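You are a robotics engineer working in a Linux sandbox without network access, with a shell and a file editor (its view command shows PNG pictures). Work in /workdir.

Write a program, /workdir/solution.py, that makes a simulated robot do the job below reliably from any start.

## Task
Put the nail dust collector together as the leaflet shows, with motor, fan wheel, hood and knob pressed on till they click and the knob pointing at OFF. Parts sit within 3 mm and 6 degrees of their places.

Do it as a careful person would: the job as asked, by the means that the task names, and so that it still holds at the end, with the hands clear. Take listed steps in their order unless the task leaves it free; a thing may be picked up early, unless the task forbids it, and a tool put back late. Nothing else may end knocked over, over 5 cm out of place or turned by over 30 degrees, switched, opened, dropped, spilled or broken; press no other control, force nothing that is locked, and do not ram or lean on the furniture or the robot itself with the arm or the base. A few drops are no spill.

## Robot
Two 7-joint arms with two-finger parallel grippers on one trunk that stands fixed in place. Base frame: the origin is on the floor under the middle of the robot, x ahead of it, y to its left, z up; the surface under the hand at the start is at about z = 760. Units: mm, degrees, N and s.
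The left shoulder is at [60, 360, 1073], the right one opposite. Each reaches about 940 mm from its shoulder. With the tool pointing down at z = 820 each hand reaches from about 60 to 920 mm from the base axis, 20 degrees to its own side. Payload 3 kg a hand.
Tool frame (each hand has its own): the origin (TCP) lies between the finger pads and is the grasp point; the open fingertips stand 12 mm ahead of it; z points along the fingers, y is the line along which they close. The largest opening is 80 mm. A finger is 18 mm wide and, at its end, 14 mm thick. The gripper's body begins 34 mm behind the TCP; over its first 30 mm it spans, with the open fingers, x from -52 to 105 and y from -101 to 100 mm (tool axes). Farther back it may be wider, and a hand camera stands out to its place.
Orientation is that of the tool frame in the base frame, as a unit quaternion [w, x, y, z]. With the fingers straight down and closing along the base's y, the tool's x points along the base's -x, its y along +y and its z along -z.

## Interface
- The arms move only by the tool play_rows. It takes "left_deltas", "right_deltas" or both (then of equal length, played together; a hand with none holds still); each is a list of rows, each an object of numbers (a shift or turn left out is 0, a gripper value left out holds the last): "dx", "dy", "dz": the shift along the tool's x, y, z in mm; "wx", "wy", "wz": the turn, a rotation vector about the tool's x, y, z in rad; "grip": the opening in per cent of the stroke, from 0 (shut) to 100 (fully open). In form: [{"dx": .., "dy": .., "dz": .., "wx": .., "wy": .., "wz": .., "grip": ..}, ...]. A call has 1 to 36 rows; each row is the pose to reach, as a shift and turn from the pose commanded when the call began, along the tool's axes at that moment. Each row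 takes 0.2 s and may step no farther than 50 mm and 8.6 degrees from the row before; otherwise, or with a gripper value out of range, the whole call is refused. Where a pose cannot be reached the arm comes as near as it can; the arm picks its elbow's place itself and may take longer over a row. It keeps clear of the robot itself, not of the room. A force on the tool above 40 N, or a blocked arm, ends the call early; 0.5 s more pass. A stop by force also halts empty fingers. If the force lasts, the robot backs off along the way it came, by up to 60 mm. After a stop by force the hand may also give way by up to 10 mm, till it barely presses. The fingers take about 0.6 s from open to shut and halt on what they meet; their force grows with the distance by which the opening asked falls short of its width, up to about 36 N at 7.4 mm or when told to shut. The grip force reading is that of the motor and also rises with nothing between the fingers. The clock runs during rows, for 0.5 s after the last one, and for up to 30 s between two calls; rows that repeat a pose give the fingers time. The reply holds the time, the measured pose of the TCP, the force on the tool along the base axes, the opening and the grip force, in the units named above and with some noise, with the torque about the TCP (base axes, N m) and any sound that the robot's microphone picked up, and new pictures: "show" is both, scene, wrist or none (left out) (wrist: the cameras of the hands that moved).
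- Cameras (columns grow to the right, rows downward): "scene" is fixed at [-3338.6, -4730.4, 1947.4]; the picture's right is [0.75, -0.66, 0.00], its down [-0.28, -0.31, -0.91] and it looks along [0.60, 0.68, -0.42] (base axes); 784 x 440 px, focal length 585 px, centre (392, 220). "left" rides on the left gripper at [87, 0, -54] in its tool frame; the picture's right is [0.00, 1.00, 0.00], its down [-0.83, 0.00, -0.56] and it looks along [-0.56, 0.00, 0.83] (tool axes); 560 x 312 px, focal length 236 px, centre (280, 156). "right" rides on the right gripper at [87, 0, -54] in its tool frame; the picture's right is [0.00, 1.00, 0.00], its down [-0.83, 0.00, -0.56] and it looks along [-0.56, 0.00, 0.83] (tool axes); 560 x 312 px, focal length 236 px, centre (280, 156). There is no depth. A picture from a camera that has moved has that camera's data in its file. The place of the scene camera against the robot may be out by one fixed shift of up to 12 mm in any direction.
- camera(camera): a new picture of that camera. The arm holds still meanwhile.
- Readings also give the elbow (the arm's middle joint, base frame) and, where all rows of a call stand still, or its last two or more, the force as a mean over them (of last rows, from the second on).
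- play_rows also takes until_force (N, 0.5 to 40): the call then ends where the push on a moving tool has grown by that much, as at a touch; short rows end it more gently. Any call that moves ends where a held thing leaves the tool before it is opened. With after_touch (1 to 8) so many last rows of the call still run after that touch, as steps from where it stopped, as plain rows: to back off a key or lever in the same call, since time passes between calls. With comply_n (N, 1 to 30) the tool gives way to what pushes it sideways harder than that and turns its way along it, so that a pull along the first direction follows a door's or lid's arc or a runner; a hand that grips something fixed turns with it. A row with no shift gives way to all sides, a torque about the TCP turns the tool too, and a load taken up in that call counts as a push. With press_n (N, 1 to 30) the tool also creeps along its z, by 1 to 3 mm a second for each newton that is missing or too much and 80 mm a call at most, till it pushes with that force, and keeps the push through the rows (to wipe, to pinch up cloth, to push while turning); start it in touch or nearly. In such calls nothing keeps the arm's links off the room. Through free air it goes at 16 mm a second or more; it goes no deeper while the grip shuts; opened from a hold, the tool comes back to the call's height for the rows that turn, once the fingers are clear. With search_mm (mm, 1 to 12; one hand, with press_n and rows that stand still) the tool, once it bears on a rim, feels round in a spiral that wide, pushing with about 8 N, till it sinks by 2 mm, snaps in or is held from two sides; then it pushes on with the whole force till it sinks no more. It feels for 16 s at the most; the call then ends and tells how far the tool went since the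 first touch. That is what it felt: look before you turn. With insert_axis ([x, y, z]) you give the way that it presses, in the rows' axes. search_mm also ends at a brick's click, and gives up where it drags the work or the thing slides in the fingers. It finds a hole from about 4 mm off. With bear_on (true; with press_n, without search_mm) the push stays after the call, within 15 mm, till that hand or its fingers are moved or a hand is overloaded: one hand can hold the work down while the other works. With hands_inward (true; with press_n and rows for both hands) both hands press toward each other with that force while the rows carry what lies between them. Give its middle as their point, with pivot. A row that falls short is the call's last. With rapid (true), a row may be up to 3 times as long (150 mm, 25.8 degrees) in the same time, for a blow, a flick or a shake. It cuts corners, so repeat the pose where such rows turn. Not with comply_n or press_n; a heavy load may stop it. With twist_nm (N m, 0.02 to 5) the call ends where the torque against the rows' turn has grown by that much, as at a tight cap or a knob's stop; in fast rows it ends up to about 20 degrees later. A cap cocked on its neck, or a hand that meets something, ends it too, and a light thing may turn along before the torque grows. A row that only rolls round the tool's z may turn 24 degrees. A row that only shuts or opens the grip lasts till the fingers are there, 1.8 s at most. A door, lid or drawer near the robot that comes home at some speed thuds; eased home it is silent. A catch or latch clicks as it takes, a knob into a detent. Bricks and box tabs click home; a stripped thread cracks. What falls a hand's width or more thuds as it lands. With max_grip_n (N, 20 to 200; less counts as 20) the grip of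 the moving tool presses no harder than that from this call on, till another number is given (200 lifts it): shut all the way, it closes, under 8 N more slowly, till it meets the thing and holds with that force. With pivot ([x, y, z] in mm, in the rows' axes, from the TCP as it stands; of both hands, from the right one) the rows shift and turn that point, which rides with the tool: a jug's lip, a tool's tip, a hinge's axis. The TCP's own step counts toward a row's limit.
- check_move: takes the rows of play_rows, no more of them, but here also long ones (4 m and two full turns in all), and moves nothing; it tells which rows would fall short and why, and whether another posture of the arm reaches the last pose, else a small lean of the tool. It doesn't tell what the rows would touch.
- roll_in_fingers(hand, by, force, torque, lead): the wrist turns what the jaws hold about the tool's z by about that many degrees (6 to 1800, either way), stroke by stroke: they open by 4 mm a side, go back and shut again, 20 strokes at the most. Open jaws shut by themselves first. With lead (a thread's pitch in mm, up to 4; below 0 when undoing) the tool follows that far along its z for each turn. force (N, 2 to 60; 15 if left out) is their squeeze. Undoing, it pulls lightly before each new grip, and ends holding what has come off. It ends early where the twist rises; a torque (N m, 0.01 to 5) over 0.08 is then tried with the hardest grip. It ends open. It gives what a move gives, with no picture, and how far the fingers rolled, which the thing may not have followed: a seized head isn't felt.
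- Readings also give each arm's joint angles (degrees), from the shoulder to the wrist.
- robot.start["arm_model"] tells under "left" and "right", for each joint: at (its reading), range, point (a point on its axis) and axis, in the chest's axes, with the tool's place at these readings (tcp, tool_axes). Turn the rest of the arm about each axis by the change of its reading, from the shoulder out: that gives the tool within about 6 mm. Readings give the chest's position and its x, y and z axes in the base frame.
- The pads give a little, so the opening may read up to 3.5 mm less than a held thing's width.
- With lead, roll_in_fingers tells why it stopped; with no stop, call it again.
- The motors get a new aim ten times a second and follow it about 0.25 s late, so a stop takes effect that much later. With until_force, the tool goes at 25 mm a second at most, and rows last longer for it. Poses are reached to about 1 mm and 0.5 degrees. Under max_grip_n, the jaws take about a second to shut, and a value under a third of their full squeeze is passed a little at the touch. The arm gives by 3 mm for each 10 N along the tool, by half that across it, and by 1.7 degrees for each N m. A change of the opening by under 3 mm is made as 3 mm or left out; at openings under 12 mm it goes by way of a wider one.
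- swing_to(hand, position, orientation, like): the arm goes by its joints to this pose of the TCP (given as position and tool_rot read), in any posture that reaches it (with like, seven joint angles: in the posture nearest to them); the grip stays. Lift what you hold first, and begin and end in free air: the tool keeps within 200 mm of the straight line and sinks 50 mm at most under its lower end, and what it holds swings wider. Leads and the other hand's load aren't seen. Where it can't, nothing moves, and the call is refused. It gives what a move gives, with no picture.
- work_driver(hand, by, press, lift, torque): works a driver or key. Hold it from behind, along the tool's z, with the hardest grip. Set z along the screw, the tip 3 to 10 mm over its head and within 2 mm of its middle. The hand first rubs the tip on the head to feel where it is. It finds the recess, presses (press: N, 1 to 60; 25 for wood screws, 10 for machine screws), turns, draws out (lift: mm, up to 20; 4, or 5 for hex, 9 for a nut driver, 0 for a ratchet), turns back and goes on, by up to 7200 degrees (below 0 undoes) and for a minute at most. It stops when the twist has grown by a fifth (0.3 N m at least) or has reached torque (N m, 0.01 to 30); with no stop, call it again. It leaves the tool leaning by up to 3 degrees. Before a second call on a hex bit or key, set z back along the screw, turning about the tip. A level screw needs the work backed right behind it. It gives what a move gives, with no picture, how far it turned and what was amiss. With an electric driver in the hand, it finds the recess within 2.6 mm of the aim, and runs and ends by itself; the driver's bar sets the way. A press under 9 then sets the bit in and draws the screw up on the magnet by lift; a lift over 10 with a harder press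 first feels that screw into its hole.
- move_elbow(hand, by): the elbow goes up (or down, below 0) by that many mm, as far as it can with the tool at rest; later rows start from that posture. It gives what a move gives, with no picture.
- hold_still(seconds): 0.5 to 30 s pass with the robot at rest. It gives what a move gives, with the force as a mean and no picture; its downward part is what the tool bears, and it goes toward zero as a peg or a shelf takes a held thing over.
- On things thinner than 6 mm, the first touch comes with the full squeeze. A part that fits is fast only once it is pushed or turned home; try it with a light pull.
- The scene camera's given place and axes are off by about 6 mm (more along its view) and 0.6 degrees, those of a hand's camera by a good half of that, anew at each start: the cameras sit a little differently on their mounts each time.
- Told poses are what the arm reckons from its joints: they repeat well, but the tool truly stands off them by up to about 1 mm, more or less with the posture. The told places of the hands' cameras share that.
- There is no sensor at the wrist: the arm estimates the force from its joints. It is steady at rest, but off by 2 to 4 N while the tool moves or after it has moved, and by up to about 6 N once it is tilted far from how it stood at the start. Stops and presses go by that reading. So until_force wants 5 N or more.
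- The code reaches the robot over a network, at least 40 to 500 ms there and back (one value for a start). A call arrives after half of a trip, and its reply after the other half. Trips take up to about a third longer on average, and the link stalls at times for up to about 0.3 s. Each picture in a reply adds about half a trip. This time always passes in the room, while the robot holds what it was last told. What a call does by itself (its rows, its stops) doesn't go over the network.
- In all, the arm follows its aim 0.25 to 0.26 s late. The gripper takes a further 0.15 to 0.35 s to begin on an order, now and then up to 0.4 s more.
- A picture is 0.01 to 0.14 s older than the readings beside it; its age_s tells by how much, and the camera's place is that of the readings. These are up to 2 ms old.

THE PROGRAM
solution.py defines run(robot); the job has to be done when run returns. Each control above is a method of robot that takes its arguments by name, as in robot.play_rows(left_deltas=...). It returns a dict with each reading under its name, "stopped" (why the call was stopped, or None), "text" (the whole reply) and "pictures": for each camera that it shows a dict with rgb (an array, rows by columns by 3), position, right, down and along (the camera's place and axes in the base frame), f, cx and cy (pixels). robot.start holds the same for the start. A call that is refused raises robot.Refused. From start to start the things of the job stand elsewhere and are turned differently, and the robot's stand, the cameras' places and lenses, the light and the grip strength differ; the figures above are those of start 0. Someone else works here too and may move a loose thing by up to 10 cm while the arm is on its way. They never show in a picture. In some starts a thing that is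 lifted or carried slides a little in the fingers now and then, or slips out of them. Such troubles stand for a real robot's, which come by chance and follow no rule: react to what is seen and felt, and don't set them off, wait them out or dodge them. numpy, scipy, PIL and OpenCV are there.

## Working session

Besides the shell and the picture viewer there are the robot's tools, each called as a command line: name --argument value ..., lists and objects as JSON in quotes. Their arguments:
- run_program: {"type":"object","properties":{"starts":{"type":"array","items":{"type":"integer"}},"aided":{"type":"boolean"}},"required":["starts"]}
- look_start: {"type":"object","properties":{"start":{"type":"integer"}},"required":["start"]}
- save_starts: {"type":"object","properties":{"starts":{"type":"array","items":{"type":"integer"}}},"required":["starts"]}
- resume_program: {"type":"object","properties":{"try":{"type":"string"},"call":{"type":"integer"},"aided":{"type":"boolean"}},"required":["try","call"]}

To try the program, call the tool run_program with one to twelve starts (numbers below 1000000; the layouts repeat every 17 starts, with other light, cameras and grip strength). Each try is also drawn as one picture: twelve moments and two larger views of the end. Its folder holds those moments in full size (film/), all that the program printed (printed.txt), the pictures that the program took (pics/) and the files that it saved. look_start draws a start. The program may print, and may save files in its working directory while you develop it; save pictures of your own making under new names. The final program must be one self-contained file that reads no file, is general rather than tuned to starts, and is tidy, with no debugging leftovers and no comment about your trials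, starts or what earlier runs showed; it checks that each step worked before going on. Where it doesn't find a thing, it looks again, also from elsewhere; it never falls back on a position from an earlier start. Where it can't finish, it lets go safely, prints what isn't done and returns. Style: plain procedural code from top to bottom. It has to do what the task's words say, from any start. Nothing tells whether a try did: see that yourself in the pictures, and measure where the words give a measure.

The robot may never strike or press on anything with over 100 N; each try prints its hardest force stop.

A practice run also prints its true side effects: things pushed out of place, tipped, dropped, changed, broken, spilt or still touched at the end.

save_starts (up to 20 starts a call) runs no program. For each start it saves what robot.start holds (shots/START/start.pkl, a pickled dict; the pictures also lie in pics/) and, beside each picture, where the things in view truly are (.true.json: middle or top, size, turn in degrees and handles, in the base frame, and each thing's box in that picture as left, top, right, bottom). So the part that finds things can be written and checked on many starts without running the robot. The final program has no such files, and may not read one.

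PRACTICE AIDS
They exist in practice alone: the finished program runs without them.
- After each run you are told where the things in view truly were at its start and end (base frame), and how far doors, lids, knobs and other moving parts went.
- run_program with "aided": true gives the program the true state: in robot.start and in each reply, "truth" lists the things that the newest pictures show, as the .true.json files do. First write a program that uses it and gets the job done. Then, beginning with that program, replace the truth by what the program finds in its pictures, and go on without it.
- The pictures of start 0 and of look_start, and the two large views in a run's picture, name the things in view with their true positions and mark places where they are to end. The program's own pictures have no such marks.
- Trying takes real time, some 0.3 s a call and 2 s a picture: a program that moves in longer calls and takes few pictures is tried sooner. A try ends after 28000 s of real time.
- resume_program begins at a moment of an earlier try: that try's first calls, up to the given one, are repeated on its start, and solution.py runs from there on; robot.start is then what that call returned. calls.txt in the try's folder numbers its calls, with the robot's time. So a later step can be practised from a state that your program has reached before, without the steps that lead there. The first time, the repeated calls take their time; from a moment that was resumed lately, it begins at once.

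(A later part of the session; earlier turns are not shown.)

```bash
cd /workdir; cat src/f_find.py src/g_plan.py
```

```text
# ---------------------------------------------------------------- finding things

def kind_of(name):
    return name.split()[0]


def place_of(name):
    return state["poses"][name][:3, 3]


def best_of(fits):
    return max(fits, key=lambda each: each[0])


def nearer_hand(place):
    return min(HANDS, key=lambda hand: np.linalg.norm(place - state["shoulder"][hand]))


def view(hand, place, height, roll=0.0, lean=0.0, ahead=0.0):
    """Takes a picture of a place from over it, or from as near to that as the hand can get."""
    work_with(hand)
    attitude = turn(y=-lean) @ turn(z=roll * SIDE[hand]) @ FINGERS_DOWN
    outward = turn(z=azimuth(hand, place))
    tool = in_free_air(hand, at_height(shift(*place) @ outward @ shift(x=ahead) @ attitude, height))
    aside = apply(inverse(outward), place - tool[:3, 3])[1]
    travel(hand, tool @ turn(z=-np.clip(aside / 2, -45, 45)))
    keep_elbow_up(hand)
    set_opening(hand, STROKE)
    return take_picture(hand)


def views(hand, place, height, rolls=(35, -65)):
    """Takes pictures of a place from several sides, beginning with the nearest."""
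    now = SIDE[hand] * wrist_roll(hand, tool_pose(hand)) - 45
    return [view(hand, place, height, roll) for roll in sorted(rolls, reverse=bool(now > np.mean(rolls)))]


def overview(hand, direction):
    """Takes a picture from high up, in a direction from the shoulder that counts toward the arm's own side."""
    return view(hand, state["shoulder"][hand] + 390 * turn(z=direction * SIDE[hand])[:3, 0], OVERVIEW_HEIGHT + 60)


def sight(name, pictures, centre, radius, least=0.45):
    """Notes where the pictures show a thing; tells whether they do."""
    others = [pose for other, pose in state["poses"].items() if other != name and kind_of(other) == kind_of(name)]
    found = [(score, pose) for score, pose in search(kind_of(name), pictures, centre, radius)
             if score > least and all(distance(pose, other) > 40 for other in others)]
    for picture in pictures:
        picture["maps"].clear()
    if found:
        state["poses"][name] = max(found, key=lambda each: each[0] - np.hypot(*(each[1][:2, 3] - centre[:2])) / 2000)[1]
    return bool(found)


def wider_views(name):
    """Yields pictures and their place: from above where a thing last was, from above the other things, then all round."""
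    places = [pose[:3, 3] for other, pose in state["poses"].items() if other != "leaflet"]
    if name in state["poses"]:
        places.sort(key=lambda place: np.linalg.norm(place - place_of(name)))
    for index, place in enumerate(places):
        if all(np.hypot(*(place - other)[:2]) > 120 for other in places[:index]):
            yield views(nearer_hand(place), place, OVERVIEW_HEIGHT, (-150, -60, 35, 110)), place
    for hand in HANDS:
        pictures = [overview(hand, direction) for direction in (-35, 5, 45)]
        yield pictures, pictures[1]["tool"][:3, 3]


def look_around(name):
    if not any(sight(name, pictures, place, 500) for pictures, place in wider_views(name)):
        raise RuntimeError(f"the {name} is nowhere to be seen")


def calibrate(hand, place):
    """Finds how this hand's camera sits and how high the desk is; gives the pictures that it took."""
    for ahead in (0, 80):
        pictures = [view(hand, place, height, roll, lean, ahead - back) for height, roll, lean, back in CALIBRATION_VIEWS]
        solution = solve_mount(pictures, place)
        if solution:
            state["mount"][hand], state["desk"] = solution
            return pictures
    raise RuntimeError(f"the {hand} camera shows too little of the desk")


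def map_desk(pictures):
    """Notes where the desk and its boards are free of everything but the parts."""
    grid = level_grid(place_of("housing"), 600, state["desk"] + BOARD, 2.0)
    gaps = clearance(grid + 4 * UP, None)
    state["map"] = {"grid": grid, "near": gaps < 70}
    for colour, under in (("ground", gaps < 10), ("bare board", clearance(grid + UP, "guard") < 10)):
        member, seen = zip(*(from_above(picture, colour_map(picture, colour), grid) for picture in pictures))
        state["map"][colour] = under | (sum(map(np.multiply, member, seen)) > 0.5 * sum(seen))


def survey():
    """Calibrates both cameras and notes roughly where everything is."""
    pictures = [overview(hand, -8) for hand in HANDS]
    for name in ("wheel", "hood"):
        if not sight(name, pictures, np.array([600.0, 0.0, state["desk"]]), 850, least=0.25):
            look_around(name)
    pictures += calibrate("right", place_of("hood")) + calibrate("left", 0.3 * place_of("hood") + 0.7 * place_of("wheel"))
    pictures = [prepare(picture) for picture in pictures]
    middle = (place_of("hood") + place_of("wheel")) / 2
    for name in ("housing", *SEATS):
        centre, radius = (place_of(name), 180) if name in state["poses"] else (middle, 550)
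        if not sight(name, pictures, centre, radius):
            look_around(name)
    pictures.append(view("left", 0.7 * place_of("guard") + 0.3 * place_of("housing"), OVERVIEW_HEIGHT, 45))
    map_desk(pictures)
    if not sight("leaflet", pictures[-1:], place_of("guard"), 300, least=0.3):
        sight("leaflet", pictures, place_of("guard"), 300, least=0.3)


def settled(kind, pictures, pose):
    """The best fit near a pose, trying several leans; a lean too slight to measure is taken as level."""
    slack = np.array(RESTING_SLACK[kind], float)
    leans = [(0, 0), (1, 0), (-1, 0), (0, 1), (0, -1)] if slack[3] > 1 else [(0, 0)]
    score, pose = best_of(match(kind, pictures, pose @ turn(*1.3 * slack[3:5] * lean), slack) for lean in leans)
    if np.radians(tilt_of(pose)) * SHAPES[kind][-1]["half"].max() < 1.5:
        level = shift(*apply(pose, 15 * UP) - 15 * UP) @ turn(z=yaw_of(pose))
        score, pose = match(kind, pictures, level, (2, 2, 2, 0.001, 0.001, 3))
    return score, pose


def in_well(points):
    return footprint_distance(apply(inverse(state["poses"]["housing"]), points), WELL[:2], 0) < 0


def plausible(name, poses):
    """From 0 to 1, how well a thing could lie at each pose: neither inside another one nor where something else stands."""
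    base, grid = SHAPES[kind_of(name)][-1], state["map"]["grid"]
    core = apply_each(poses, np.array([*itertools.product((-0.5, 0, 0.5), (-0.5, 0, 0.5), (0.7,))]) * [*base["half"], base["high"]])
    gaps = np.minimum(clearance(core, name), core[..., 2] - state["desk"] - in_well(core) * WELL_FLOOR[kind_of(name)])
    ground = sample(state["map"]["ground"].astype(np.float32), (core - grid[0, 0])[..., :2] / 2.0)
    return ramp(gaps.min(1), -5, -1) * ramp(np.maximum(ground, in_well(core)).mean(1), 0.05, 0.3)


def supported(name, pose):
    """From 0 to 1, whether a part at that pose rests on something."""
    rims = rim_points(name, pose)
    gaps = np.minimum(clearance(rims, name), rims[:, 2] - state["desk"] - np.where(in_well(rims), SEATS[name][2] + 10, BOARD))
    return ramp(gaps.min(), 12, 4)


def tumbled(name, pictures, centre):
    """Scored poses of a part that may lie anyhow: random poses, set where its colour shows, climb toward a full match."""
    kind, chance = kind_of(name), np.random.default_rng(0)
    main = PAINT[kind][0]
    middle = shift(z=(main["low"] + main["high"]) / 2)
    masked, places = [dict(picture, free=picture["free"].copy()) for picture in pictures], [centre[None]]
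    for picture in masked:
        for other in state["poses"].keys() & SEATS.keys() - {name}:
            for shape in SHAPES[kind_of(other)]:
                cover(picture, picture["free"], apply(state["poses"][other], shape["rings"].reshape(-1, 3)), 4)
        pixels = np.argwhere(colour_map(picture, main["colour"]) * picture["free"] > 0.6)[:, ::-1]
        if len(pixels):
            places.append(onto_plane(picture, chance.choice(pixels, 9000), state["desk"] + chance.uniform(10, 100, (9000, 1))))
    places = np.concatenate(places)
    places = chance.choice(places[np.hypot(*(places - centre).T[:2]) < 300], 1500)

    def varied(poses, spread, swing):
        steps = np.tile(np.eye(4), (10 * len(poses), 1, 1))
        steps[:, :3, :3] = Rotation.from_rotvec(chance.normal(0, swing, (len(steps), 3)), degrees=True).as_matrix()
        steps[:, :3, 3] = chance.normal(0, spread, (len(steps), 3))
        steps[::10] = np.eye(4)
        return np.repeat(poses @ middle, 10, 0) @ steps @ inverse(middle)

    def gains(poses, strictness):
        shown, coloured = np.sum([painted_area(kind, picture, poses) for picture in masked], 0)
        return (coloured - strictness * shown) * plausible(name, poses)

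    poses = np.array([shift(*place) @ inverse(middle) for place in places])
    poses = varied(poses, np.r_[main["half"], 15] / 2, 120 if kind in ROLLERS else (25, 25, 120))
    scores = np.concatenate([gains(batch, 0.1) for batch in np.split(poses, 15)])
    for spread, count in zip(np.geomspace(8, 0.7, 30), np.geomspace(150, 12, 30).astype(int)):
        options = varied(poses[spread_out(poses @ middle, scores, count)], spread, 2 * spread)
        scores = gains(options, 0.35).reshape(-1, 10)
        poses, scores = options[10 * np.arange(len(scores)) + scores.argmax(1)], scores.max(1)
    flips = [turn(), turn(x=180)] if kind in ROLLERS else [turn()]
    return [match(kind, pictures, pose @ middle @ flip @ inverse(middle), (6, 6, 6, 8, 8, 8)) for pose in poses for flip in flips]


def spread_out(poses, scores, count):
    """The indices of the best poses, with no more than half of them at one place."""
    best = np.argsort(-scores)[:1000]
    crowd = np.tril(np.linalg.norm(poses[best, None, :3, 3] - poses[best, :3, 3], axis=-1) < 30).sum(1)
    return best[crowd <= count / 2][:count]


def track_housing(pictures):
    """Notes the housing's pose, where it was or elsewhere; tells whether the pictures show it."""
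    before = state["poses"]["housing"]
    pose, edges = fit_pose(state["shapes"]["housing"], pictures, before, (5, 5, 0.3, 0.001, 0.001, 3))
    if edges.max() < (0.35 if distance(pose, before) < 1.5 else 0.5):
        return sight("housing", pictures, before[:3, 3], 260)
    state["poses"]["housing"] = pose
    return True


def measure_housing(hand):
    for _ in range(3):
        before = place_of("housing")
        if not track_housing(views(hand, before, 230)):
            look_around("housing")
        elif np.linalg.norm(place_of("housing") - before) < 45:
            return


def in_seat(name, pose):
    """Tells whether a part sits in its place at that pose; one that clicks may still stand proud of it."""
    seat = min(seat_poses(name), key=lambda each: angle_between(each, pose))
    proud = ENTRY_HEIGHT[name] - SEATS[name][2] - 1 if name in PRESS_HEIGHT else 2.8
    askew = angle_between(pose, seat) if SYMMETRY[kind_of(name)] else tilt_of(pose)
    return np.hypot(*(pose - seat)[:2, 3]) < 2.8 and abs(pose[2, 3] - seat[2, 3]) < proud and askew < 5


def ranked(name, fits):
    """Sorts scored poses, the best first. One in the part's seat counts more, as the seat hides some of its edges."""
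    weighed = [(score * plausible(name, pose[None])[0] * supported(name, pose) * (1.5 if in_seat(name, pose) else 1), pose)
               for score, pose in fits]
    return sorted(weighed, key=lambda each: -each[0])


def sightings(name, pictures, place):
    """Scored poses of a part that may stand on the desk, lie about its seat or have toppled, the best first."""
    kind, seat = kind_of(name), seat_poses(name)[0]
    about_seat = [match(kind, pictures, seat @ shift(x, y, 3), RESTING_SLACK[kind])
                  for x, y in itertools.product(range(-36, 37, 18), range(-28, 29, 14))]
    return ranked(name, search(kind, pictures, place, 400) + about_seat + tumbled(name, pictures, place))


def look_closely(hand, name, guess, anyhow):
    """Scored poses at which close views of a place show a part, the best first."""
    kind, place = kind_of(name), guess[:3, 3]
    pictures = views(hand, place, TRAVEL_HEIGHT if stands_free(guess) else 190)
    if not stands_free(guess) and distance(guess, state["poses"]["housing"]) < 150 and not track_housing(pictures):
        measure_housing(hand)
    pictures = [with_housing(picture) for picture in pictures]
    upright = ranked(name, search(kind, pictures, place, 240))
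    fits = ranked(name, [settled(kind, pictures, pose) for _, pose in [(0, guess), *upright[:1]]])
    if anyhow or fits[0][0] < 0.5:
        pictures += [with_housing(picture) for picture in views(hand, place, 190, (110, -160))]
        fits += sightings(name, pictures, place)[:4]
        fits = ranked(name, [settled(kind, pictures, pose) for _, pose in fits])
    return fits


def measure(hand, name):
    """Measures a part's pose from close by; where it is gone, follows the leads in ever wider views."""
    leads, tried, wider = [(1.0, state["poses"][name])], [], wider_views(name)
    while len(tried) < 10:
        leads = [(score, pose) for score, pose in leads if score > 0.2 and all(distance(pose, other) > 25 for other in tried)]
        if not leads:
            pictures, place = next(wider, (None, None))
            if not pictures:
                break
            leads = sightings(name, [with_housing(picture) for picture in pictures], place)
            continue
        guess = best_of(leads)[1]
        fits = look_closely(nearer_hand(guess[:3, 3]) if tried else hand, name, guess, state["fallen"])
        score, pose = fits[0]
        if score > 0.4 and np.hypot(*(pose - guess)[:2, 3]) < 45:
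            state["poses"][name], state["fallen"] = pose, False
            return
        leads += fits
        tried.append(guess)
    raise RuntimeError(f"the {name} is nowhere to be seen")


# ---------------------------------------------------------------- choosing grips

def clearance(points, but):
    """How far points stay from the things on the desk, all but one."""
    gaps = np.full(points.shape[:-1], 99.0)
    for name, pose in state["poses"].items():
        if name == but:
            continue
        local = apply(inverse(pose), points)
        for shape in state["shapes"][kind_of(name)]:
            near = ((np.abs(local[..., 0] - shape["at"][0]) < shape["half"][0] + 70)
                    & (np.abs(local[..., 1] - shape["at"][1]) < shape["half"][1] + 70))
            at = local[near]
            gap = np.max([footprint_distance(at[:, :2] - shape["at"], shape["half"], shape["radius"]),
                          at[:, 2] - shape["high"], shape["low"] - at[:, 2]], 0)
            if name == "housing" and shape["high"] <= WELL[2]:
                gap = np.maximum(gap, -footprint_distance(at, WELL[:2], 0))
            gaps[near] = np.minimum(gaps[near], gap)
    return gaps


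def rim_points(name, pose):
    return apply(pose, np.concatenate([shape["rings"].reshape(-1, 3) for shape in SHAPES[kind_of(name)]]))


def lowest_point(name, pose):
    return rim_points(name, pose)[:, 2].min()


def reach_costs(hand, tools, allowance=0.0):
    """How awkward each tool pose is for the arm; infinite where it can't get there."""
    reach, roll = stretch(hand, tools), np.abs(wrist_roll(hand, tools))
    costs = (3 * ramp(reach, MAX_STRETCH - 25, MAX_STRETCH) + 2 * ramp(reach, MIN_STRETCH + 50, MIN_STRETCH)
             + 4 * ramp(wrist_bend(hand, tools), 32, 18) + (roll / 130) ** 4)
    beyond = np.max([reach - MAX_STRETCH + 4, MIN_STRETCH - reach, roll - MAX_ROLL], 0)
    return np.where(beyond > allowance, np.inf, costs)


def pose_costs(hand, tools, opening, name, allowance=0.0):
    """Adds to the cost of reaching how near fingers, hand and wrist come to other things, and to poses that were blocked."""
    costs = reach_costs(hand, tools, allowance)
    able = tools[np.isfinite(costs)]
    finger = np.concatenate(FINGER_BLOCKS) + [0, opening / 2, 0]
    fingers = apply_each(able, np.concatenate([finger * [x, y, 1] for x in (1, -1) for y in (1, -1)]))
    body, wrist = apply_each(able, HAND_BODY), wrist_place(hand, able)
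    bulge = wrist + 85 * unit(np.cross(UP, wrist - state["shoulder"][hand]))
    arm = np.stack([wrist, bulge, *(able[:, :3, 3] - back * able[:, :3, 2] for back in (150, 200, 250))], 1)
    finger_gap = np.minimum(clearance(fingers, name), fingers[..., 2] - state["desk"]).min(1)
    desk_gap = (np.minimum(body[..., 2].min(1), arm[..., 2].min(1) - 70) - state["desk"] - BOARD) / 2.5
    body_gap = np.min([clearance(body, name).min(1), clearance(arm, name).min(1) - 50, desk_gap], 0)
    blocked = sum((np.abs(able - tool) < [0.15, 0.15, 0.15, 5]).all((1, 2)) for tool in state["blocked"])
    tight = np.maximum(1.5 - finger_gap, 0) ** 2 + np.maximum(10 - body_gap, 0) / 5 + np.maximum(4 - body_gap, 0) ** 2
    costs[np.isfinite(costs)] += np.where(tight > 20 + 20 * allowance, np.inf, tight) + 3 * blocked
    return costs


def grip_choices(style):
    """Tool poses on a part in its own frame, and what each costs for leaning, being shallow or being off its middle."""
    grips, costs = [], []
    for spin, lean, offset, up, tip in itertools.product(*(style[key] for key in ("spins", "leans", "offsets", "raises", "tips"))):
        clear = np.abs(np.sin(np.radians([lean, tip]))) @ [9, min(style["open"] / 2, 16) + 12]
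        grips.append(shift(*style["at"]) @ turn(z=spin) @ shift(offset, 0, up + clear)
                     @ turn(y=lean) @ turn(x=tip) @ shift(z=TIP) @ FINGERS_DOWN)
        costs.append((lean / 10) ** 2 + (offset / 20) ** 2 + up / 5 + (tip / 4) ** 2)
    return np.array(grips), np.array(costs)


def seat_poses(name, gap=0.0):
    """The poses in which a part is in its place, or that far over it."""
    yaws = range(0, 360, SYMMETRY[kind_of(name)] or 15)
    return np.array([state["poses"]["housing"] @ shift(*SEATS[name] + gap * UP) @ turn(z=yaw) for yaw in yaws])


def free_spots(name):
    """Poses at which a part could be laid down with room around it; one that can roll stays on a board if there is room."""
    kind, base, known = kind_of(name), SHAPES[kind_of(name)][-1], state["map"]
    free = known["near"] & (clearance(known["grid"] + 4 * UP, name) > 2)
    spots = []
    for ground, margin in (("bare board", 14), ("bare board", 5), ("ground", 25)) if kind in ROLLERS else (("ground", 8),):
        for yaw in range(0, SYMMETRY[kind] or 360, 15):
            footprint = footprint_distance(apply(turn(z=-yaw), level_grid((0, 0), 100, 0.0, 2.0)), base["half"], base["radius"]) < margin
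            share = cv2.filter2D((free & known[ground]).astype(np.float32), -1, footprint / footprint.sum())
            spots += [shift(*place) @ turn(z=yaw) for place in known["grid"][::7, ::7][share[::7, ::7] > 0.99]]
        if spots:
            return np.array(spots)
    raise RuntimeError(f"there is no room to lay the {name} down")


def plan_move(name):
    """The cheapest way to get a part to its seat, straight or by way of a free spot for a new grip.

    Gives its cost and the first move: hand, grip, the grip's style, and the spot or None.
    """
    style = GRIPS[kind_of(name)]
    grips, grip_costs = grip_choices(style)
    taking = {hand: pose_costs(hand, state["poses"][name] @ grips, style["open"], name) + grip_costs
              + 0.5 * (hand != state["working"]) for hand in HANDS}
    seating = {hand: pose_costs(hand, seat_poses(name, style["gap"])[:, None] @ grips, style["release"], name).min(0)
               + grip_costs / 2 for hand in HANDS}
    onward = {hand: seating[hand] + grip_costs + REGRIP_COST for hand in HANDS}
    endings = [(hand, None, seating[hand]) for hand in HANDS]
    if min((taking[hand] + seating[hand]).min() for hand in HANDS) > np.min([*taking.values()]) + np.min([*onward.values()]):
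        def cheapest_at_spots(costs):
            few = {hand: np.argsort(costs[hand])[:60] for hand in HANDS}
            return np.min([reach_costs(hand, spots[:, None] @ grips[few[hand]]) + costs[hand][few[hand]] for hand in HANDS], (0, 2))

        spots = free_spots(name)
        crowding = 2 * ramp(clearance(spots[:, :3, 3] + 50 * UP, name), 70, 20)
        for spot in spots[np.argsort(cheapest_at_spots(taking) + cheapest_at_spots(onward) + crowding)[:200:4]]:
            there = {hand: pose_costs(hand, spot @ grips, style["open"], name) for hand in HANDS}
            rest = np.min([there[hand] + onward[hand] for hand in HANDS])
            endings += [(hand, spot, there[hand] + rest) for hand in HANDS]
    hand, spot, ending = min(endings, key=lambda each: (taking[each[0]] + each[2]).min())
    costs = taking[hand] + ending
    return {"cost": costs.min(), "hand": hand, "grip": grips[costs.argmin()], "style": style, "spot": spot}


def righting_plans(name):
    """Ways to take a toppled round part and to lay it down as nearly upright as the hand allows."""
    pose, spots = state["poses"][name], free_spots(name)
    spots = spots[np.argsort(-clearance(spots[:, :3, 3] + 15 * UP, name), kind="stable")[:480]]
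    ends = [spot @ turn(y=tilt) @ shift(z=-10) for spot in spots[::1 if len(spots) < 100 else 5]
            for tilt in (0, 15, 30, 42, 90, 105, 130)]
    ends = np.array([shift(z=state["desk"] + BOARD - lowest_point(name, end)) @ end for end in ends])
    end_costs = np.interp(tilt_of(ends), (0, 30, 42, 90, 130), (1, 1.3, 1.8, 3.5, 5)) * REGRIP_COST
    rolled = inverse(pose) @ shift(*pose[:3, 3]) @ turn(z=bearing(pose[:3, 2])) @ turn(y=tilt_of(pose))
    ends = ends @ inverse(rolled)
    for (width, frames, past), hand in itertools.product(ROLLERS[name], HANDS):
        style = {"open": width + 9, "width": width, "release": width + 9}
        grips = np.array([rolled @ frame @ turn(y=lean) @ shift(z=TIP - past) @ FINGERS_DOWN
                          for frame, lean in itertools.product(frames, range(0, 360, 4))])
        tools = pose @ grips
        taking = pose_costs(hand, tools, style["open"], name) + (tilt_of(tools @ FINGERS_DOWN) / 28) ** 3 + 20 * tools[:, 2, 1] ** 2
        for index in np.argsort(taking)[:60]:
            tools = ends @ grips[index]
            costs = taking[index] + pose_costs(hand, tools, style["open"], name) + (tilt_of(tools @ FINGERS_DOWN) / 28) ** 3 + end_costs
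            yield {"cost": costs.min(), "hand": hand, "grip": grips[index], "style": style, "spot": ends[costs.argmin()]}


def order_filters():
    """Gives each filter the pocket that suits it, and tells their order: the one with the harder pocket first."""
    names = ["filter 1", "filter 2"]
    options = []
    for poses in itertools.permutations([state["poses"][name] for name in names]):
        state["poses"].update(zip(names, poses))
        options.append((-sum(min(plan_move(name)["cost"], 40) for name in names), poses))
    state["poses"].update(zip(names, best_of(options)[1]))
    hand = nearer_hand(place_of(names[0]))
    return sorted(names, key=lambda name: -np.linalg.norm(seat_poses(name)[0, :3, 3] - state["shoulder"][hand]))
```

```bash
cd /workdir; cat src/h_task.py; cat dev/t38.py; cat dev/drop.py; cat dev/mk.sh
```

```text
# ---------------------------------------------------------------- handling the parts

def part_pose(hand):
    return tool_pose(hand) @ state["held"]["pose"]


def tool_for(pose):
    """The tool pose that puts the held part there."""
    return pose @ inverse(state["held"]["pose"])


def still_held(hand):
    """Tells whether a part is in the fingers; if it has left them, notes where to look for it."""
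    held = state["held"]
    if held and abs(reading(hand, "width") - held["style"]["width"]) > min(held["style"]["width"] / 2, 8):
        state["poses"][held["name"]] = part_pose(hand)
        state.update(held=None, fallen=True)
        set_opening(hand, held["style"]["open"])
    return bool(state["held"])


def let_go(hand):
    held = state["held"]
    state["poses"][held["name"]] = part_pose(hand)
    state["held"] = None
    set_opening(hand, max(held["style"]["release"], reading(hand, "width") + 3.2))
    move(hand, shift(z=22) @ tool_pose(hand), step=8)
    rise(hand)


def pick_up(name, plan):
    """Takes a part as planned, after a last look that it is still there; tells whether it is in the hand."""
    hand, style, pose = plan["hand"], plan["style"], state["poses"][name]
    tool = pose @ plan["grip"]
    hover = shift(*26 * unit(UP - tool[2, 1] * tool[:3, 1])) @ tool
    work_with(hand)
    set_opening(hand, max(style["open"], 50 * stands_free(pose)))
    if approach(hand, hover):
        picture = with_housing(take_picture(hand))
        seen, edges = fit_pose(SHAPES[kind_of(name)], [picture], pose, (3, 3, 0.01, 0.001, 0.001, 3), shift(*pose[:3, 3]))
        if stands_free(pose) and (edges[0] < 0.35 or distance(seen, pose) > 3):
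            return False
        set_opening(hand, style["open"])
        move(hand, tool, step=4, until_force=7)
    if distance(tool_pose(hand), tool) > 2.5:
        state["blocked"].append(tool)
        rise(hand)
        return False
    set_opening(hand, 0)
    miss = apply(inverse(tool_pose(hand)) @ tool, TIP * UP) - TIP * UP
    state["held"] = {"name": name, "style": style, "pose": shift(miss[0], 0, miss[2]) @ inverse(plan["grip"])}
    still_held(hand)
    move(hand, shift(z=26) @ tool, step=10)
    return still_held(hand)


def held_pose(kind, picture, before):
    """Where the picture shows the held part, which may have slid down, swung, or lined up with the pads."""
    tool = picture["tool"]
    pads, askew = tool @ shift(z=TIP - 4), np.degrees(np.arcsin(before[1, 2]))
    loose = abs(askew) > 2
    fits = []
    for slide, swing, evened in itertools.product((0, 4, 8, 12), (0, 8, -8, 18, -18), (0, 0.5, 1) if loose else (0,)):
        guess = shift(z=-slide) @ nudged(tool @ before, (0, 0, 0, -evened * askew, swing, 0), pads)
        slack = (0.4, 1.5 if loose else 0.3, 2, 2 if loose else 0.05, 4 if swing else 0.15, 1 if SYMMETRY[kind] else 0.01)
        pose, edges = fit_pose(SHAPES[kind], [picture], guess, slack, pads)
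        fits.append((edges[0] - 0.006 * slide - 0.15 * bool(swing), pose))
    pose = best_of(fits)[1]
    if kind == "knob":
        turned = yaw_of(inverse(pose) @ squared_to_mark(picture, pose))
        pose = pose @ turn(z=turned * ramp(abs(turned), 0, 4))
    return inverse(tool) @ pose


def look_at_held(hand):
    """Takes a picture and notes how the part sits in the fingers; gives the picture with the part masked."""
    held, picture = state["held"], take_picture(hand)
    held["pose"] = held_pose(kind_of(held["name"]), picture, held["pose"])
    return without_held(picture)


def carry_over(hand, goals, lift):
    """Brings the held part over the handiest of these poses; gives that one, or None if it didn't get there."""
    name = state["held"]["name"]
    costs = pose_costs(hand, tool_for(goals), state["held"]["style"]["release"], name, allowance=5)
    costs += [0.5 * (angle_between(goal, part_pose(hand)) > 8) for goal in goals]
    goal = goals[costs.argmin()]
    if not np.isfinite(costs.min()):
        return None
    hang = max(tool_for(pose)[2, 3] - lowest_point(name, pose) for pose in (goal, part_pose(hand)))
    height = max(shape["high"] for shape in state["shapes"]["housing"]) + 14 + hang
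    arrived = travel(hand, shift(z=lift) @ tool_for(goal), max(height, 115))
    return goal if still_held(hand) and arrived else None


def set_down(hand, spot):
    """Lays the held part down there, or where the hand is if it can't get there."""
    name = state["held"]["name"]
    if carry_over(hand, spot[None], 28) is not None:
        look_at_held(hand)
        move(hand, shift(z=14) @ tool_for(spot), step=8)
    if still_held(hand):
        way = state["desk"] - 2 - lowest_point(name, part_pose(hand))
        move(hand, shift(z=way) @ tool_pose(hand), step=2, until_force=6)
    if still_held(hand):
        let_go(hand)


def line_up(hand, name):
    """Holds the part over its seat as one picture shows both; gives the pose to lower it to, or None."""
    gap, looked_past = state["held"]["style"]["gap"], False
    for _ in range(6):
        goal = carry_over(hand, seat_poses(name, gap), LINE_UP_HEIGHT - SEATS[name][2] - gap)
        if goal is None:
            return None
        before = state["poses"]["housing"]
        if track_housing([look_at_held(hand)]) or looked_past:
            goal = state["poses"]["housing"] @ inverse(before) @ goal
            if np.hypot(*(goal - part_pose(hand))[:2, 3]) < 1.5 and angle_between(goal, part_pose(hand)) < 2:
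                return goal
        else:
            move(hand, in_free_air(hand, shift(*before[:3, :3] @ [0, 70, 20]) @ tool_pose(hand)))
            looked_past = still_held(hand) and track_housing([without_held(take_picture(hand))])
            if not looked_past:
                return None
    return None


def push(hand, home):
    """Presses down step by step, giving way sideways, till it clicks or won't go; then eases off.

    The full force is kept for the last millimetres before the tool's home pose, so that nothing shoots in.
    """
    start, idle, commanded = tool_pose(hand), reading(hand, "wrist_force"), np.zeros(3)
    for _ in range(20):
        load = reading(hand, "wrist_force") - idle
        missing = (PRESS_FORCE if (tool_pose(hand) - home)[2, 3] < 5 else GUIDE_FORCE) - np.linalg.norm(load)
        if state["clicked"] or missing < 1.5:
            break
        step = np.r_[np.clip(0.15 * load[:2], -1, 1), -np.clip(missing / 3.5, 0.7, 3)]
        commanded += step
        if nudge(hand, step)["stopped"]:
            return
    nudge(hand, (tool_pose(hand) - start)[:3, 3] - commanded)


def lower_into_seat(hand, name, goal, feel):
    """Lowers the held part till it bears; tells whether it went all the way in."""
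    tool, gap = tool_for(goal), state["held"]["style"]["gap"]
    entry = shift(z=place_of("housing")[2] + ENTRY_HEIGHT[name] + 4 - goal[2, 3]) @ tool
    if move(hand, entry, step=5, until_force=7):
        touch_up(hand, entry)
        move(hand, shift(z=0 if gap else -2) @ tool, step=2, until_force=6)
    if not still_held(hand) or (tool_pose(hand) - entry)[2, 3] > 8:
        return False
    if feel and (tool_pose(hand) - tool)[2, 3] > 3:
        play(hand, [{"dz": 0.0}] * 4, press_n=10, search_mm=3, insert_axis=(-tool[2, :3]).tolist())
    if name in ("motor", "wheel", "knob"):
        push(hand, tool)
    return still_held(hand) and (state["clicked"] or (tool_pose(hand) - tool)[2, 3] < 3)


def handiest(name, tools, own_costs):
    """Chooses the hand and the pose for touching a part with shut fingers, and gets that hand ready."""
    costs = {hand: pose_costs(hand, tools, 0, name) + own_costs + 3 * (hand != state["working"]) for hand in HANDS}
    hand = min(HANDS, key=lambda each: costs[each].min())
    if np.isinf(costs[hand].min()):
        raise RuntimeError(f"the {name} is out of reach")
    work_with(hand)
    set_opening(hand, 0)
    return hand, tools[costs[hand].argmin()]


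def drag_clear(name):
    """Sets shut fingertips on a part that leaves no room for a grip, and draws it toward more room."""
    base = SHAPES[kind_of(name)][-1]
    middle = apply(state["poses"][name], base["high"] * UP)
    ways = np.array([turn(z=angle)[:3, 0] for angle in range(0, 360, 15)])
    way = ways[clearance(middle + 25 * ways, name).argmax()]
    top = np.r_[middle[:2], rim_points(name, state["poses"][name])[:, 2].max() + TIP]
    tools = np.array([shift(*top + ahead * way) @ turn(z=yaw) @ FINGERS_DOWN for ahead in (0, 5, 10) for yaw in range(0, 360, 10)])
    hand, tool = handiest(name, tools, 0.3 * np.linalg.norm(tools[:, :3, 3] - top, axis=1))
    if approach(hand, shift(z=6) @ tool) and not move(hand, shift(z=-15) @ tool, step=2, until_force=6):
        here = tool_pose(hand)
        play(hand, [row_to(here, shift(*length * way) @ here) for length in range(2, 30, 2)], press_n=4, comply_n=8)
    rise(hand)
    state["fallen"] = True


def move_part(name):
    """Picks a part up and puts it in its seat, or lays it down for a better grip."""
    plan = plan_move(name)
    if name in ROLLERS and plan["cost"] > REGRIP_COST:
        plan = min([plan, *righting_plans(name)], key=lambda each: each["cost"])
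    if np.isinf(plan["cost"]):
        drag_clear(name)
        return
    hand = plan["hand"]
    if not pick_up(name, plan):
        return
    for attempt in range(4 if plan["spot"] is None else 0):
        goal = line_up(hand, name)
        if goal is not None and lower_into_seat(hand, name, goal, feel=attempt > 0):
            let_go(hand)
            state["poses"][name] = shift(z=-plan["style"]["gap"]) @ goal
        if goal is None or not still_held(hand):
            break
    if still_held(hand):
        set_down(hand, state["poses"][name] if plan["spot"] is None else plan["spot"])
        if plan["spot"] is None:
            measure_housing(hand)


def press_home(name):
    """Presses on a part's middle with shut fingertips till it clicks."""
    grips, grip_costs = grip_choices(PLAIN_GRIP | {"at": (0, 0, PRESS_HEIGHT[name]), "open": 0})
    seat = seat_poses(name)[0]
    hand, tool = handiest(name, seat @ grips, grip_costs)
    if approach(hand, shift(z=14 + place_of(name)[2] - seat[2, 3]) @ tool):
        move(hand, shift(z=-3) @ tool, step=2, until_force=6)
        push(hand, tool)
    rise(hand)


def note_fitted(name):
    """From now on the part counts as a piece of the housing."""
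    del state["poses"][name]
    x, y, z = SEATS[name]
    for shape in SHAPES[kind_of(name)]:
        if shape["high"] + z > WELL[2]:
            piece = block("any", shape["half"], shape["radius"], max(shape["low"] + z, BODY["high"]), shape["high"] + z,
                          at=shape["at"] + (x, y), kind="screen")
            state["shapes"]["housing"] = [piece] + state["shapes"]["housing"]


def looking_hand(name):
    """The hand that has just handled a part, or else the one that will take it."""
    if not stands_free(state["poses"][name]):
        return state["working"]
    plan = plan_move(name)
    return plan["hand"] if np.isfinite(plan["cost"]) else nearer_hand(place_of(name))


def install(name):
    """Looks and acts in turn till a part has clicked home or, if it has no catch, is seen in its place."""
    state.update(clicked=False, blocked=[])
    presses = 0
    for _ in range(14):
        measure(looking_hand(name), name)
        if in_seat(name, state["poses"][name]) and name not in PRESS_HEIGHT:
            return
        if not in_seat(name, state["poses"][name]) or presses == 2:
            move_part(name)
            presses = 0
        if in_seat(name, state["poses"][name]) and name in PRESS_HEIGHT and not state["clicked"]:
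            press_home(name)
            presses += 1
        if state["clicked"]:
            return
    raise RuntimeError(f"the {name} won't go into its place")


def run(robot):
    chest, chest_axes = np.array(robot.start["chest position"]), np.array(robot.start["chest axes"])
    state.update(robot=robot, readings=dict(robot.start), desk=NOMINAL_DESK, mount={}, balance={}, poses={},
                 shapes=dict(SHAPES), held=None, clicked=False, fallen=False, blocked=[], working="right",
                 shoulder={hand: chest + robot.start["arm_model"][hand]["point"][0] @ chest_axes for hand in HANDS})
    to_do = list(SEATS)
    try:
        survey()
        while to_do:
            if to_do[:2] == ["filter 1", "filter 2"]:
                to_do[:2] = order_filters()
            install(to_do[0])
            note_fitted(to_do[0])
            print(f"Fitted the {to_do.pop(0)}.")
    except (RuntimeError, robot.Refused) as trouble:
        print(f"Stopped: {trouble}. Not fitted: {', '.join(to_do)}.")
        if still_held(state["working"]):
            set_down(state["working"], state["poses"][state["held"]["name"]])
    park(state["working"])
exec(open('/workdir/dev/t37.py').read().split("if __name__=='__main__':\n  for a")[0])
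name=sys.argv[1]
for a in sys.argv[2:]:
    run,n=a.split(':'); P,q=test(name,run.replace('_','_start'),range(int(n),int(n)+4)); state['poses'][name]=q; state['blocked']=[]; t=time.time()
    print('  at',show(inverse(state['poses']['housing'])@q)); print('  ',tell(plan_move(name)),'%.1fs'%(time.time()-t))
    if name in ROLLERS:
        p=min(righting_plans(name),key=lambda e:e['cost']); print('  ',tell(p),p['style']['width'],'take',show(q@p['grip']@FINGERS_DOWN),'put',show(p['spot']@p['grip']@FINGERS_DOWN),'%.1fs'%(time.time()-t))
# ---- dev: lets parts fall during the carry, to practise the recovery
_DROP = {'left': None, 'rng': None}
_carry = carry_over; _play = play
def carry_over(hand, goals, lift):
    k = kind_of(state['held']['name'])
    if _DROP['rng'] is None: _DROP['rng'] = np.random.default_rng(int(abs(state['mount']['left'][0]) * 1e5) + _SEED)
    if _DROPS.get(k, 0) > 0 and lift != 28 and distance(goals[0], part_pose(hand)) > 90:
        _DROPS[k] -= 1; _DROP['left'] = _DROP['rng'].uniform(0.05, 1.0); _DROP['calls'] = 0
    try: return _carry(hand, goals, lift)
    finally: _DROP['left'] = None
def play(hand, rows, **options):
    if _DROP['left'] is not None and np.hypot(*(tool_pose(hand)[:3, :3] @ [rows[-1].get(k, 0) for k in ('dx', 'dy', 'dz')])[:2]) > 30:
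        n = int(_DROP['left'] * len(rows)); _DROP['left'] = None; g = min(100., 100 * (float(reading(hand, 'width')) + 14) / 80)
        rows = [dict(r, grip=g) if i >= n - 1 else r for i, r in enumerate(rows[:n + 1])]
        _play(hand, rows, **options); r = _play(hand, [{'grip': 0.0}] * 2); _log('DROP t=%s p' % r['clock'], r[hand + '_position']); return dict(r, stopped='dev')
    return _play(hand, rows, **options)
#!/bin/sh
# mk.sh [saved state file]: builds solution.py with the development hooks
cd /workdir; cat src/*.py > solution.py
if [ -n "$1" ]; then python3 -c "
import sys,pickle
d=pickle.load(open('$1','rb')); d['state'].pop('shapes',None); print('import pickle; _SAVED = pickle.loads(%r)'%pickle.dumps(d)); print('resume at call',d['call'],file=sys.stderr)" >> solution.py; fi
cat dev/hooks.py >> solution.py; python3 -m py_compile solution.py
```

```bash
cd /workdir; cat dev/t37.py; cat dev/hooks.py; cat dev/sm.sh; cat dev/sub.py; diff src_v3/g_plan.py src/g_plan.py; ls tries 2>/dev/null | tail -20; ls
```

```text
exec(open('/workdir/dev/t27.py').read().split("if __name__=='__main__':\n    run")[0])
def test(name,run,ns):
    P=[load(run,n) for n in ns]
    if os.path.exists('runs/'+run+'/map.pk'): state['map']=pickle.load(open('runs/'+run+'/map.pk','rb'))
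    else: make_map(run); P=[load(run,n) for n in ns]
    state['held']=None; P=[with_housing(p) for p in P]; t=time.time(); k=kind_of(name)
    A=sightings(name,P,P[0]['tool'][:3,3]); F=ranked(name,[settled(k,P,f[1]) for f in A[:4]]); s,q=F[0]
    o=[f for f in F+A if distance(f[1],q)>8 or (q[:3,2]@f[1][:3,2])<.9]
    print(run,ns[0],'%.2f'%s,'tilt %.0f'%tilt_of(q),err(k,q,P[-1]['truth']).round(1),'next %.2f tilt %.0f d %.0f'%(best_of(o)[0],tilt_of(best_of(o)[1]),distance(best_of(o)[1],q)),'%.0fs'%(time.time()-t),flush=True); return P,q
if __name__=='__main__':
  for a in sys.argv[2:]:
    run,n=a.split(':'); test(sys.argv[1],run.replace('_','_start'),range(int(n),int(n)+4))


# ======== development hooks
import pickle, json, time, functools, traceback
np.set_printoptions(suppress=True, precision=2, linewidth=220)
_LOG = open('log.txt', 'w'); _N = [0, 0]; _TR = {}; _DEPTH = [0]
_NM = {'housing': ('dust collector h', (21.5, 0, 38)), 'motor': ('fan motor', (0, 0, 17)), 'wheel': ('fan wheel', (0, 0, 10.5)), 'guard': ('fan guard', (0, 0, 7.5)), 'filter': ('filter', (0, 0, 11)), 'hood': ('grille', (0, 0, 17.5)), 'knob': ('speed', (0, 0, 8.2)), 'leaflet': ('dust collector l', (-210, 0, 132.5))}
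def _show(P): return np.r_[P[:3, 3], lean_of(P if P[2, 2] > 0 else P @ FINGERS_DOWN), yaw_of(P if P[2, 2] > 0 else P @ FINGERS_DOWN)].round(1).tolist()
def _fmt(x):
    if isinstance(x, np.ndarray): return str(_show(x)) if x.shape == (4, 4) else (str(x.round(2).tolist()) if x.size < 10 else f'<{x.shape}>')
    if isinstance(x, dict): return f"pic{x['n']}" if 'n' in x and 'rgb' in x else '{' + ', '.join(f'{k}:{_fmt(v)}' for k, v in x.items() if k != 'style') + '}' if len(x) < 8 and 'rings' not in x else '{..}'
    if isinstance(x, (list, tuple)): return '(' + ', '.join(map(_fmt, x)) + ')' if len(x) < 8 else f'<{len(x)}>'
    if isinstance(x, float): return '%.2f' % x
    return str(x)
def _log(*a): print('  ' * _DEPTH[0] + ' '.join(_fmt(x) for x in a), file=_LOG, flush=True)
def _err(name, pose):
    kind = kind_of(name); c = apply(pose, _NM[kind][1]); ts = [t for t in _TR.get('all', []) if t['name'].startswith(_NM[kind][0])]
    if not ts: return None
    t = min(ts, key=lambda t: np.linalg.norm(c - t['centre'])); per = SYMMETRY[kind] or 1e-3
    return np.r_[c - t['centre'], (yaw_of(pose) - t['yaw'] + per / 2) % per - per / 2].round(1)
class _Robot:
    def __init__(self, robot): self.r = robot; self.start = robot.start; self.Refused = robot.Refused
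    def __getattr__(self, what):
        def call(**kw):
            _N[0] += 1
            r = getattr(self.r, what)(**kw)
            if r.get('truth'):
                names = {t['name'] for t in r['truth']}
                _TR['all'] = [t for t in _TR.get('all', []) if t['name'] not in names] + r['truth']
            if what != 'camera':
                h = kw.get('hand') or ('left' if 'left_deltas' in kw else 'right'); rows = kw.get(h + '_deltas', [])
                _log(f"#{_N[0]} t={r['clock']} {what[:5]} {h[0]} n={len(rows)}", *(f'{k}={v}' for k, v in kw.items() if 'deltas' not in k), 'p', r[h + '_position'], 'F', r[h + '_wrist_force'], 'w', r[h + '_width'],
                     *(['HEARD', r.get('heard'), r['text'].split('heard')[1][:40].replace('\n', '|')] if 'heard' in r['text'] else []), *(['STOP', r['stopped']] if r['stopped'] else []),
                     *[l for l in r['text'].split('\n') if ('short' in l or 'slid' in l or 'sank' in l) and 'stopped' not in l])
            return r
        return call
def _wrap(name, after=None):
    f = globals()[name]
    def g(*a, **k):
        _log('>', name, *a, *(f'{x}={_fmt(y)}' for x, y in k.items())); _DEPTH[0] += 1; t = time.process_time()
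        try: r = f(*a, **k)
        finally: _DEPTH[0] -= 1
        _log('<', name, r, *(after(r, *a) if after else ()), '%.1fs' % (time.process_time() - t)); return r
    globals()[name] = g
_take = take_picture
def _state(): return {k: v for k, v in state.items() if k not in ('robot', 'readings')}
def take_picture(hand):
    p = _take(hand); _N[1] += 1; p['n'] = _N[1]
    q = {k: p[k] for k in ('hand', 'told', 'told_f', 'centre', 'tool', 'opening', 'n')}; q['rgb'] = p['rgb'].astype(np.uint8); q['state'] = {k: v for k, v in _state().items() if k != 'map'}; q['truth'] = _TR.get('all')
    pickle.dump(q, open('p%03d.pkl' % _N[1], 'wb')); _log(f'#{_N[0]} pic{_N[1]}', hand, p['tool'], 'q', reading(hand, 'joint angles').round()); return p
_fit = fit_pose; _QUIET = [0]
def fit_pose(blocks, pictures, guess, slack, axes=None):
    r = _fit(blocks, pictures, guess, slack, axes)
    if not _QUIET[0]: _log('fit', pictures, 'moved', np.r_[r[0][:3, 3] - guess[:3, 3], rotation_vector(r[0] @ inverse(guess))].round(1), r[1])
    return r
_match = match
def match(*a, **k):
    _QUIET[0] += 1
    try: return _match(*a, **k)
    finally: _QUIET[0] -= 1
def _pose_note(name): return (state['poses'][name], 'ERR', _err(name, state['poses'][name])) if name in state['poses'] else ()
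_held_pose = held_pose
def held_pose(*a, **k):
    _QUIET[0] += 1
    try: r = _held_pose(*a, **k)
    finally: _QUIET[0] -= 1
    _log('held moved', np.r_[r[:3, 3] - a[2][:3, 3], rotation_vector(r @ inverse(a[2]))].round(1)); return r
def _held_note(hand): return ('ERR', _err(state['held']['name'], part_pose(hand))) if state['held'] else ()
_AFTER = {'sight': lambda r, n, *a: _pose_note(n), 'measure': lambda r, h, n: _pose_note(n), 'look_at_held': lambda r, h: _held_note(h),
          'calibrate': lambda r, h, *a: (state['mount'].get(h), state['desk']), 'line_up': lambda r, h, *a: _pose_note('housing'),
          'lower_into_seat': lambda r, h, *a: (inverse(state['poses']['housing']) @ part_pose(h),) if state['held'] else ()}
for _n in ('sight look_around calibrate measure settled free_spots plan_move pick_up look_at_held set_down line_up push lower_into_seat press_home is_seated let_go move_part look_closely track_housing measure_housing order_filters drag_clear').split():
    if _n in globals(): _wrap(_n, _AFTER.get(_n))
_install = install; _DONE = []
def install(name):
    if '_SAVED' in globals() and name in _SAVED['done']:
        state['poses'][name] = np.eye(4); _DONE.append(name); return
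    pickle.dump({'state': _state(), 'call': _N[0], 'done': list(_DONE)}, open('before_%s.pk' % name.replace(' ', ''), 'wb'))
    _log('=====', name, 'after call', _N[0]); _install(name); _DONE.append(name)
    if globals().get('_STOP_AFTER') == name: raise RuntimeError('dev stop')
_order = order_filters
def order_filters():
    if '_SAVED' in globals() and any(n.startswith('filter') for n in _SAVED['done']):
        return sorted(['filter 1', 'filter 2'], key=lambda n: n not in _SAVED['done'])
    return _order()
_survey = survey
def survey():
    if '_SAVED' not in globals():
        _survey(); pickle.dump({k: v for k, v in state['map'].items() if k != 'grid'} | {'grid': state['map']['grid'].astype(np.float32)}, open('map.pk', 'wb')); return
    state.update({k: v for k, v in _SAVED['state'].items() if k != 'shapes'}); _N[0] = _SAVED['call']
    state['readings'].update(state['robot'].hold_still(seconds=0.5))
_run = run
def run(robot):
    try: _run(_Robot(robot))
    except Exception: _log(traceback.format_exc()); print(traceback.format_exc()[-600:])
    print('calls', _N, 'cpu %.0f' % time.process_time())
#!/bin/sh
for d in runs/$1_*; do echo "${d#runs/}:" $(grep -E "=====|< pick_up|< set_down|< press_home|< lower_into|< measure_housing|< line_up None|< look_closely|left the tool|DROP|passed its limit|look_around" $d/log.txt | awk '{if($1=="=====")printf "| %s:",$2; else if(/DROP/) printf " DROP"; else if(/left the tool/) printf " SLIP"; else if(/limit/) printf " LIMIT"; else if($2=="look_closely") printf " %s",substr($3,4,3); else if($3=="True") printf " %s",substr($2,1,1); else if($2=="press_home") printf " P"; else printf " %s!",substr($2,1,5)}'); done
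def sub(f,a,b):
    f='/workdir/src/'+[x for x in __import__('os').listdir('/workdir/src') if x.startswith(f)][0] if len(f)==1 else f
    s=open(f).read(); assert s.count(a)==1,(f,a,s.count(a)); open(f,'w').write(s.replace(a,b))
def cut(f,a,b,new):
    f='/workdir/src/'+[x for x in __import__('os').listdir('/workdir/src') if x.startswith(f)][0] if len(f)==1 else f
    s=open(f).read(); assert s.count(a)==1,(f,a,s.count(a)); i=s.index(a); j=s.index(b,i+1) if b else len(s); open(f,'w').write(s[:i]+new+s[j:])
21a22,25
> def rim_points(name, pose):
>     return apply(pose, np.concatenate([shape["rings"].reshape(-1, 3) for shape in SHAPES[kind_of(name)]]))
> 
> 
23c27
<     return min(apply(pose, shape["rings"])[..., 2].min() for shape in SHAPES[kind_of(name)])
---
>     return rim_points(name, pose)[:, 2].min()
48,49c52,53
<     costs[np.isfinite(costs)] += (np.maximum(1.5 - finger_gap, 0) ** 2 + 3 * blocked
<                                   + np.maximum(10 - body_gap, 0) / 5 + np.maximum(4 - body_gap, 0) ** 2)
---
>     tight = np.maximum(1.5 - finger_gap, 0) ** 2 + np.maximum(10 - body_gap, 0) / 5 + np.maximum(4 - body_gap, 0) ** 2
>     costs[np.isfinite(costs)] += np.where(tight > 20 + 20 * allowance, np.inf, tight) + 3 * blocked
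70,71c74,75
< def free_spots(name, margin):
<     """Poses at which a part could be laid down with room around it; one that can roll stays on a board."""
---
> def free_spots(name):
>     """Poses at which a part could be laid down with room around it; one that can roll stays on a board if there is room."""
73c77
<     free = known["bare board" if kind in ROLLERS else "ground"] & known["near"] & (clearance(known["grid"] + 4 * UP, name) > 2)
---
>     free = known["near"] & (clearance(known["grid"] + 4 * UP, name) > 2)
75,79c79,86
<     for yaw in range(0, SYMMETRY[kind] or 360, 15):
<         footprint = footprint_distance(apply(turn(z=-yaw), level_grid((0, 0), 100, 0.0, 2.0)), base["half"], base["radius"]) < margin
<         share = cv2.filter2D(free.astype(np.float32), -1, footprint / footprint.sum())
<         spots += [shift(*place) @ turn(z=yaw) for place in known["grid"][::7, ::7][share[::7, ::7] > 0.99]]
<     return np.reshape(spots, (-1, 4, 4))
---
>     for ground, margin in (("bare board", 14), ("bare board", 5), ("ground", 25)) if kind in ROLLERS else (("ground", 8),):
>         for yaw in range(0, SYMMETRY[kind] or 360, 15):
>             footprint = footprint_distance(apply(turn(z=-yaw), level_grid((0, 0), 100, 0.0, 2.0)), base["half"], base["radius"]) < margin
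>             share = cv2.filter2D((free & known[ground]).astype(np.float32), -1, footprint / footprint.sum())
>             spots += [shift(*place) @ turn(z=yaw) for place in known["grid"][::7, ::7][share[::7, ::7] > 0.99]]
>         if spots:
>             return np.array(spots)
>     raise RuntimeError(f"there is no room to lay the {name} down")
100c107
<         spots = free_spots(name, 8)
---
>         spots = free_spots(name)
112,116c119,123
<     """Ways to take a toppled round part by its sides or its ends and to lay it down as nearly upright as the hand allows."""
<     diameter, thickness = ROLLERS[name]
<     middle, spots = shift(z=thickness / 2), free_spots(name, 16)
<     spots = spots[np.argsort(-clearance(spots[:, :3, 3] + 15 * UP, name), kind="stable")[:240:7]]
<     ends = [spot @ turn(y=tilt) @ inverse(middle) for spot, tilt in itertools.product(spots, (0, 15, 30, 42, 90, 105, 130))]
---
>     """Ways to take a toppled round part and to lay it down as nearly upright as the hand allows."""
>     pose, spots = state["poses"][name], free_spots(name)
>     spots = spots[np.argsort(-clearance(spots[:, :3, 3] + 15 * UP, name), kind="stable")[:480]]
>     ends = [spot @ turn(y=tilt) @ shift(z=-10) for spot in spots[::1 if len(spots) < 100 else 5]
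>             for tilt in (0, 15, 30, 42, 90, 105, 130)]
119d125
<     pose = state["poses"][name]
122,123c128
<     holds = [(diameter, [turn(z=spin) for spin in range(0, 360, 15)], -6.5), (thickness, [turn(x=90), turn(x=-90)], 4.5)]
<     for (width, frames, tips), hand in itertools.product(holds, HANDS):
---
>     for (width, frames, past), hand in itertools.product(ROLLERS[name], HANDS):
125,126c130,131
<         grips = np.array([rolled @ middle @ frame @ turn(y=lean) @ shift(z=tips + TIP) @ FINGERS_DOWN
<                           for frame, lean in itertools.product(frames, range(0, 360, 6))])
---
>         grips = np.array([rolled @ frame @ turn(y=lean) @ shift(z=TIP - past) @ FINGERS_DOWN
>                           for frame, lean in itertools.product(frames, range(0, 360, 4))])
129c134
<         for index in np.argsort(taking)[:40]:
---
>         for index in np.argsort(taking)[:60]:
__pycache__
dev
out
pics
runs
shots
solution.py
src
src_v1
src_v2
src_v3
start0
```

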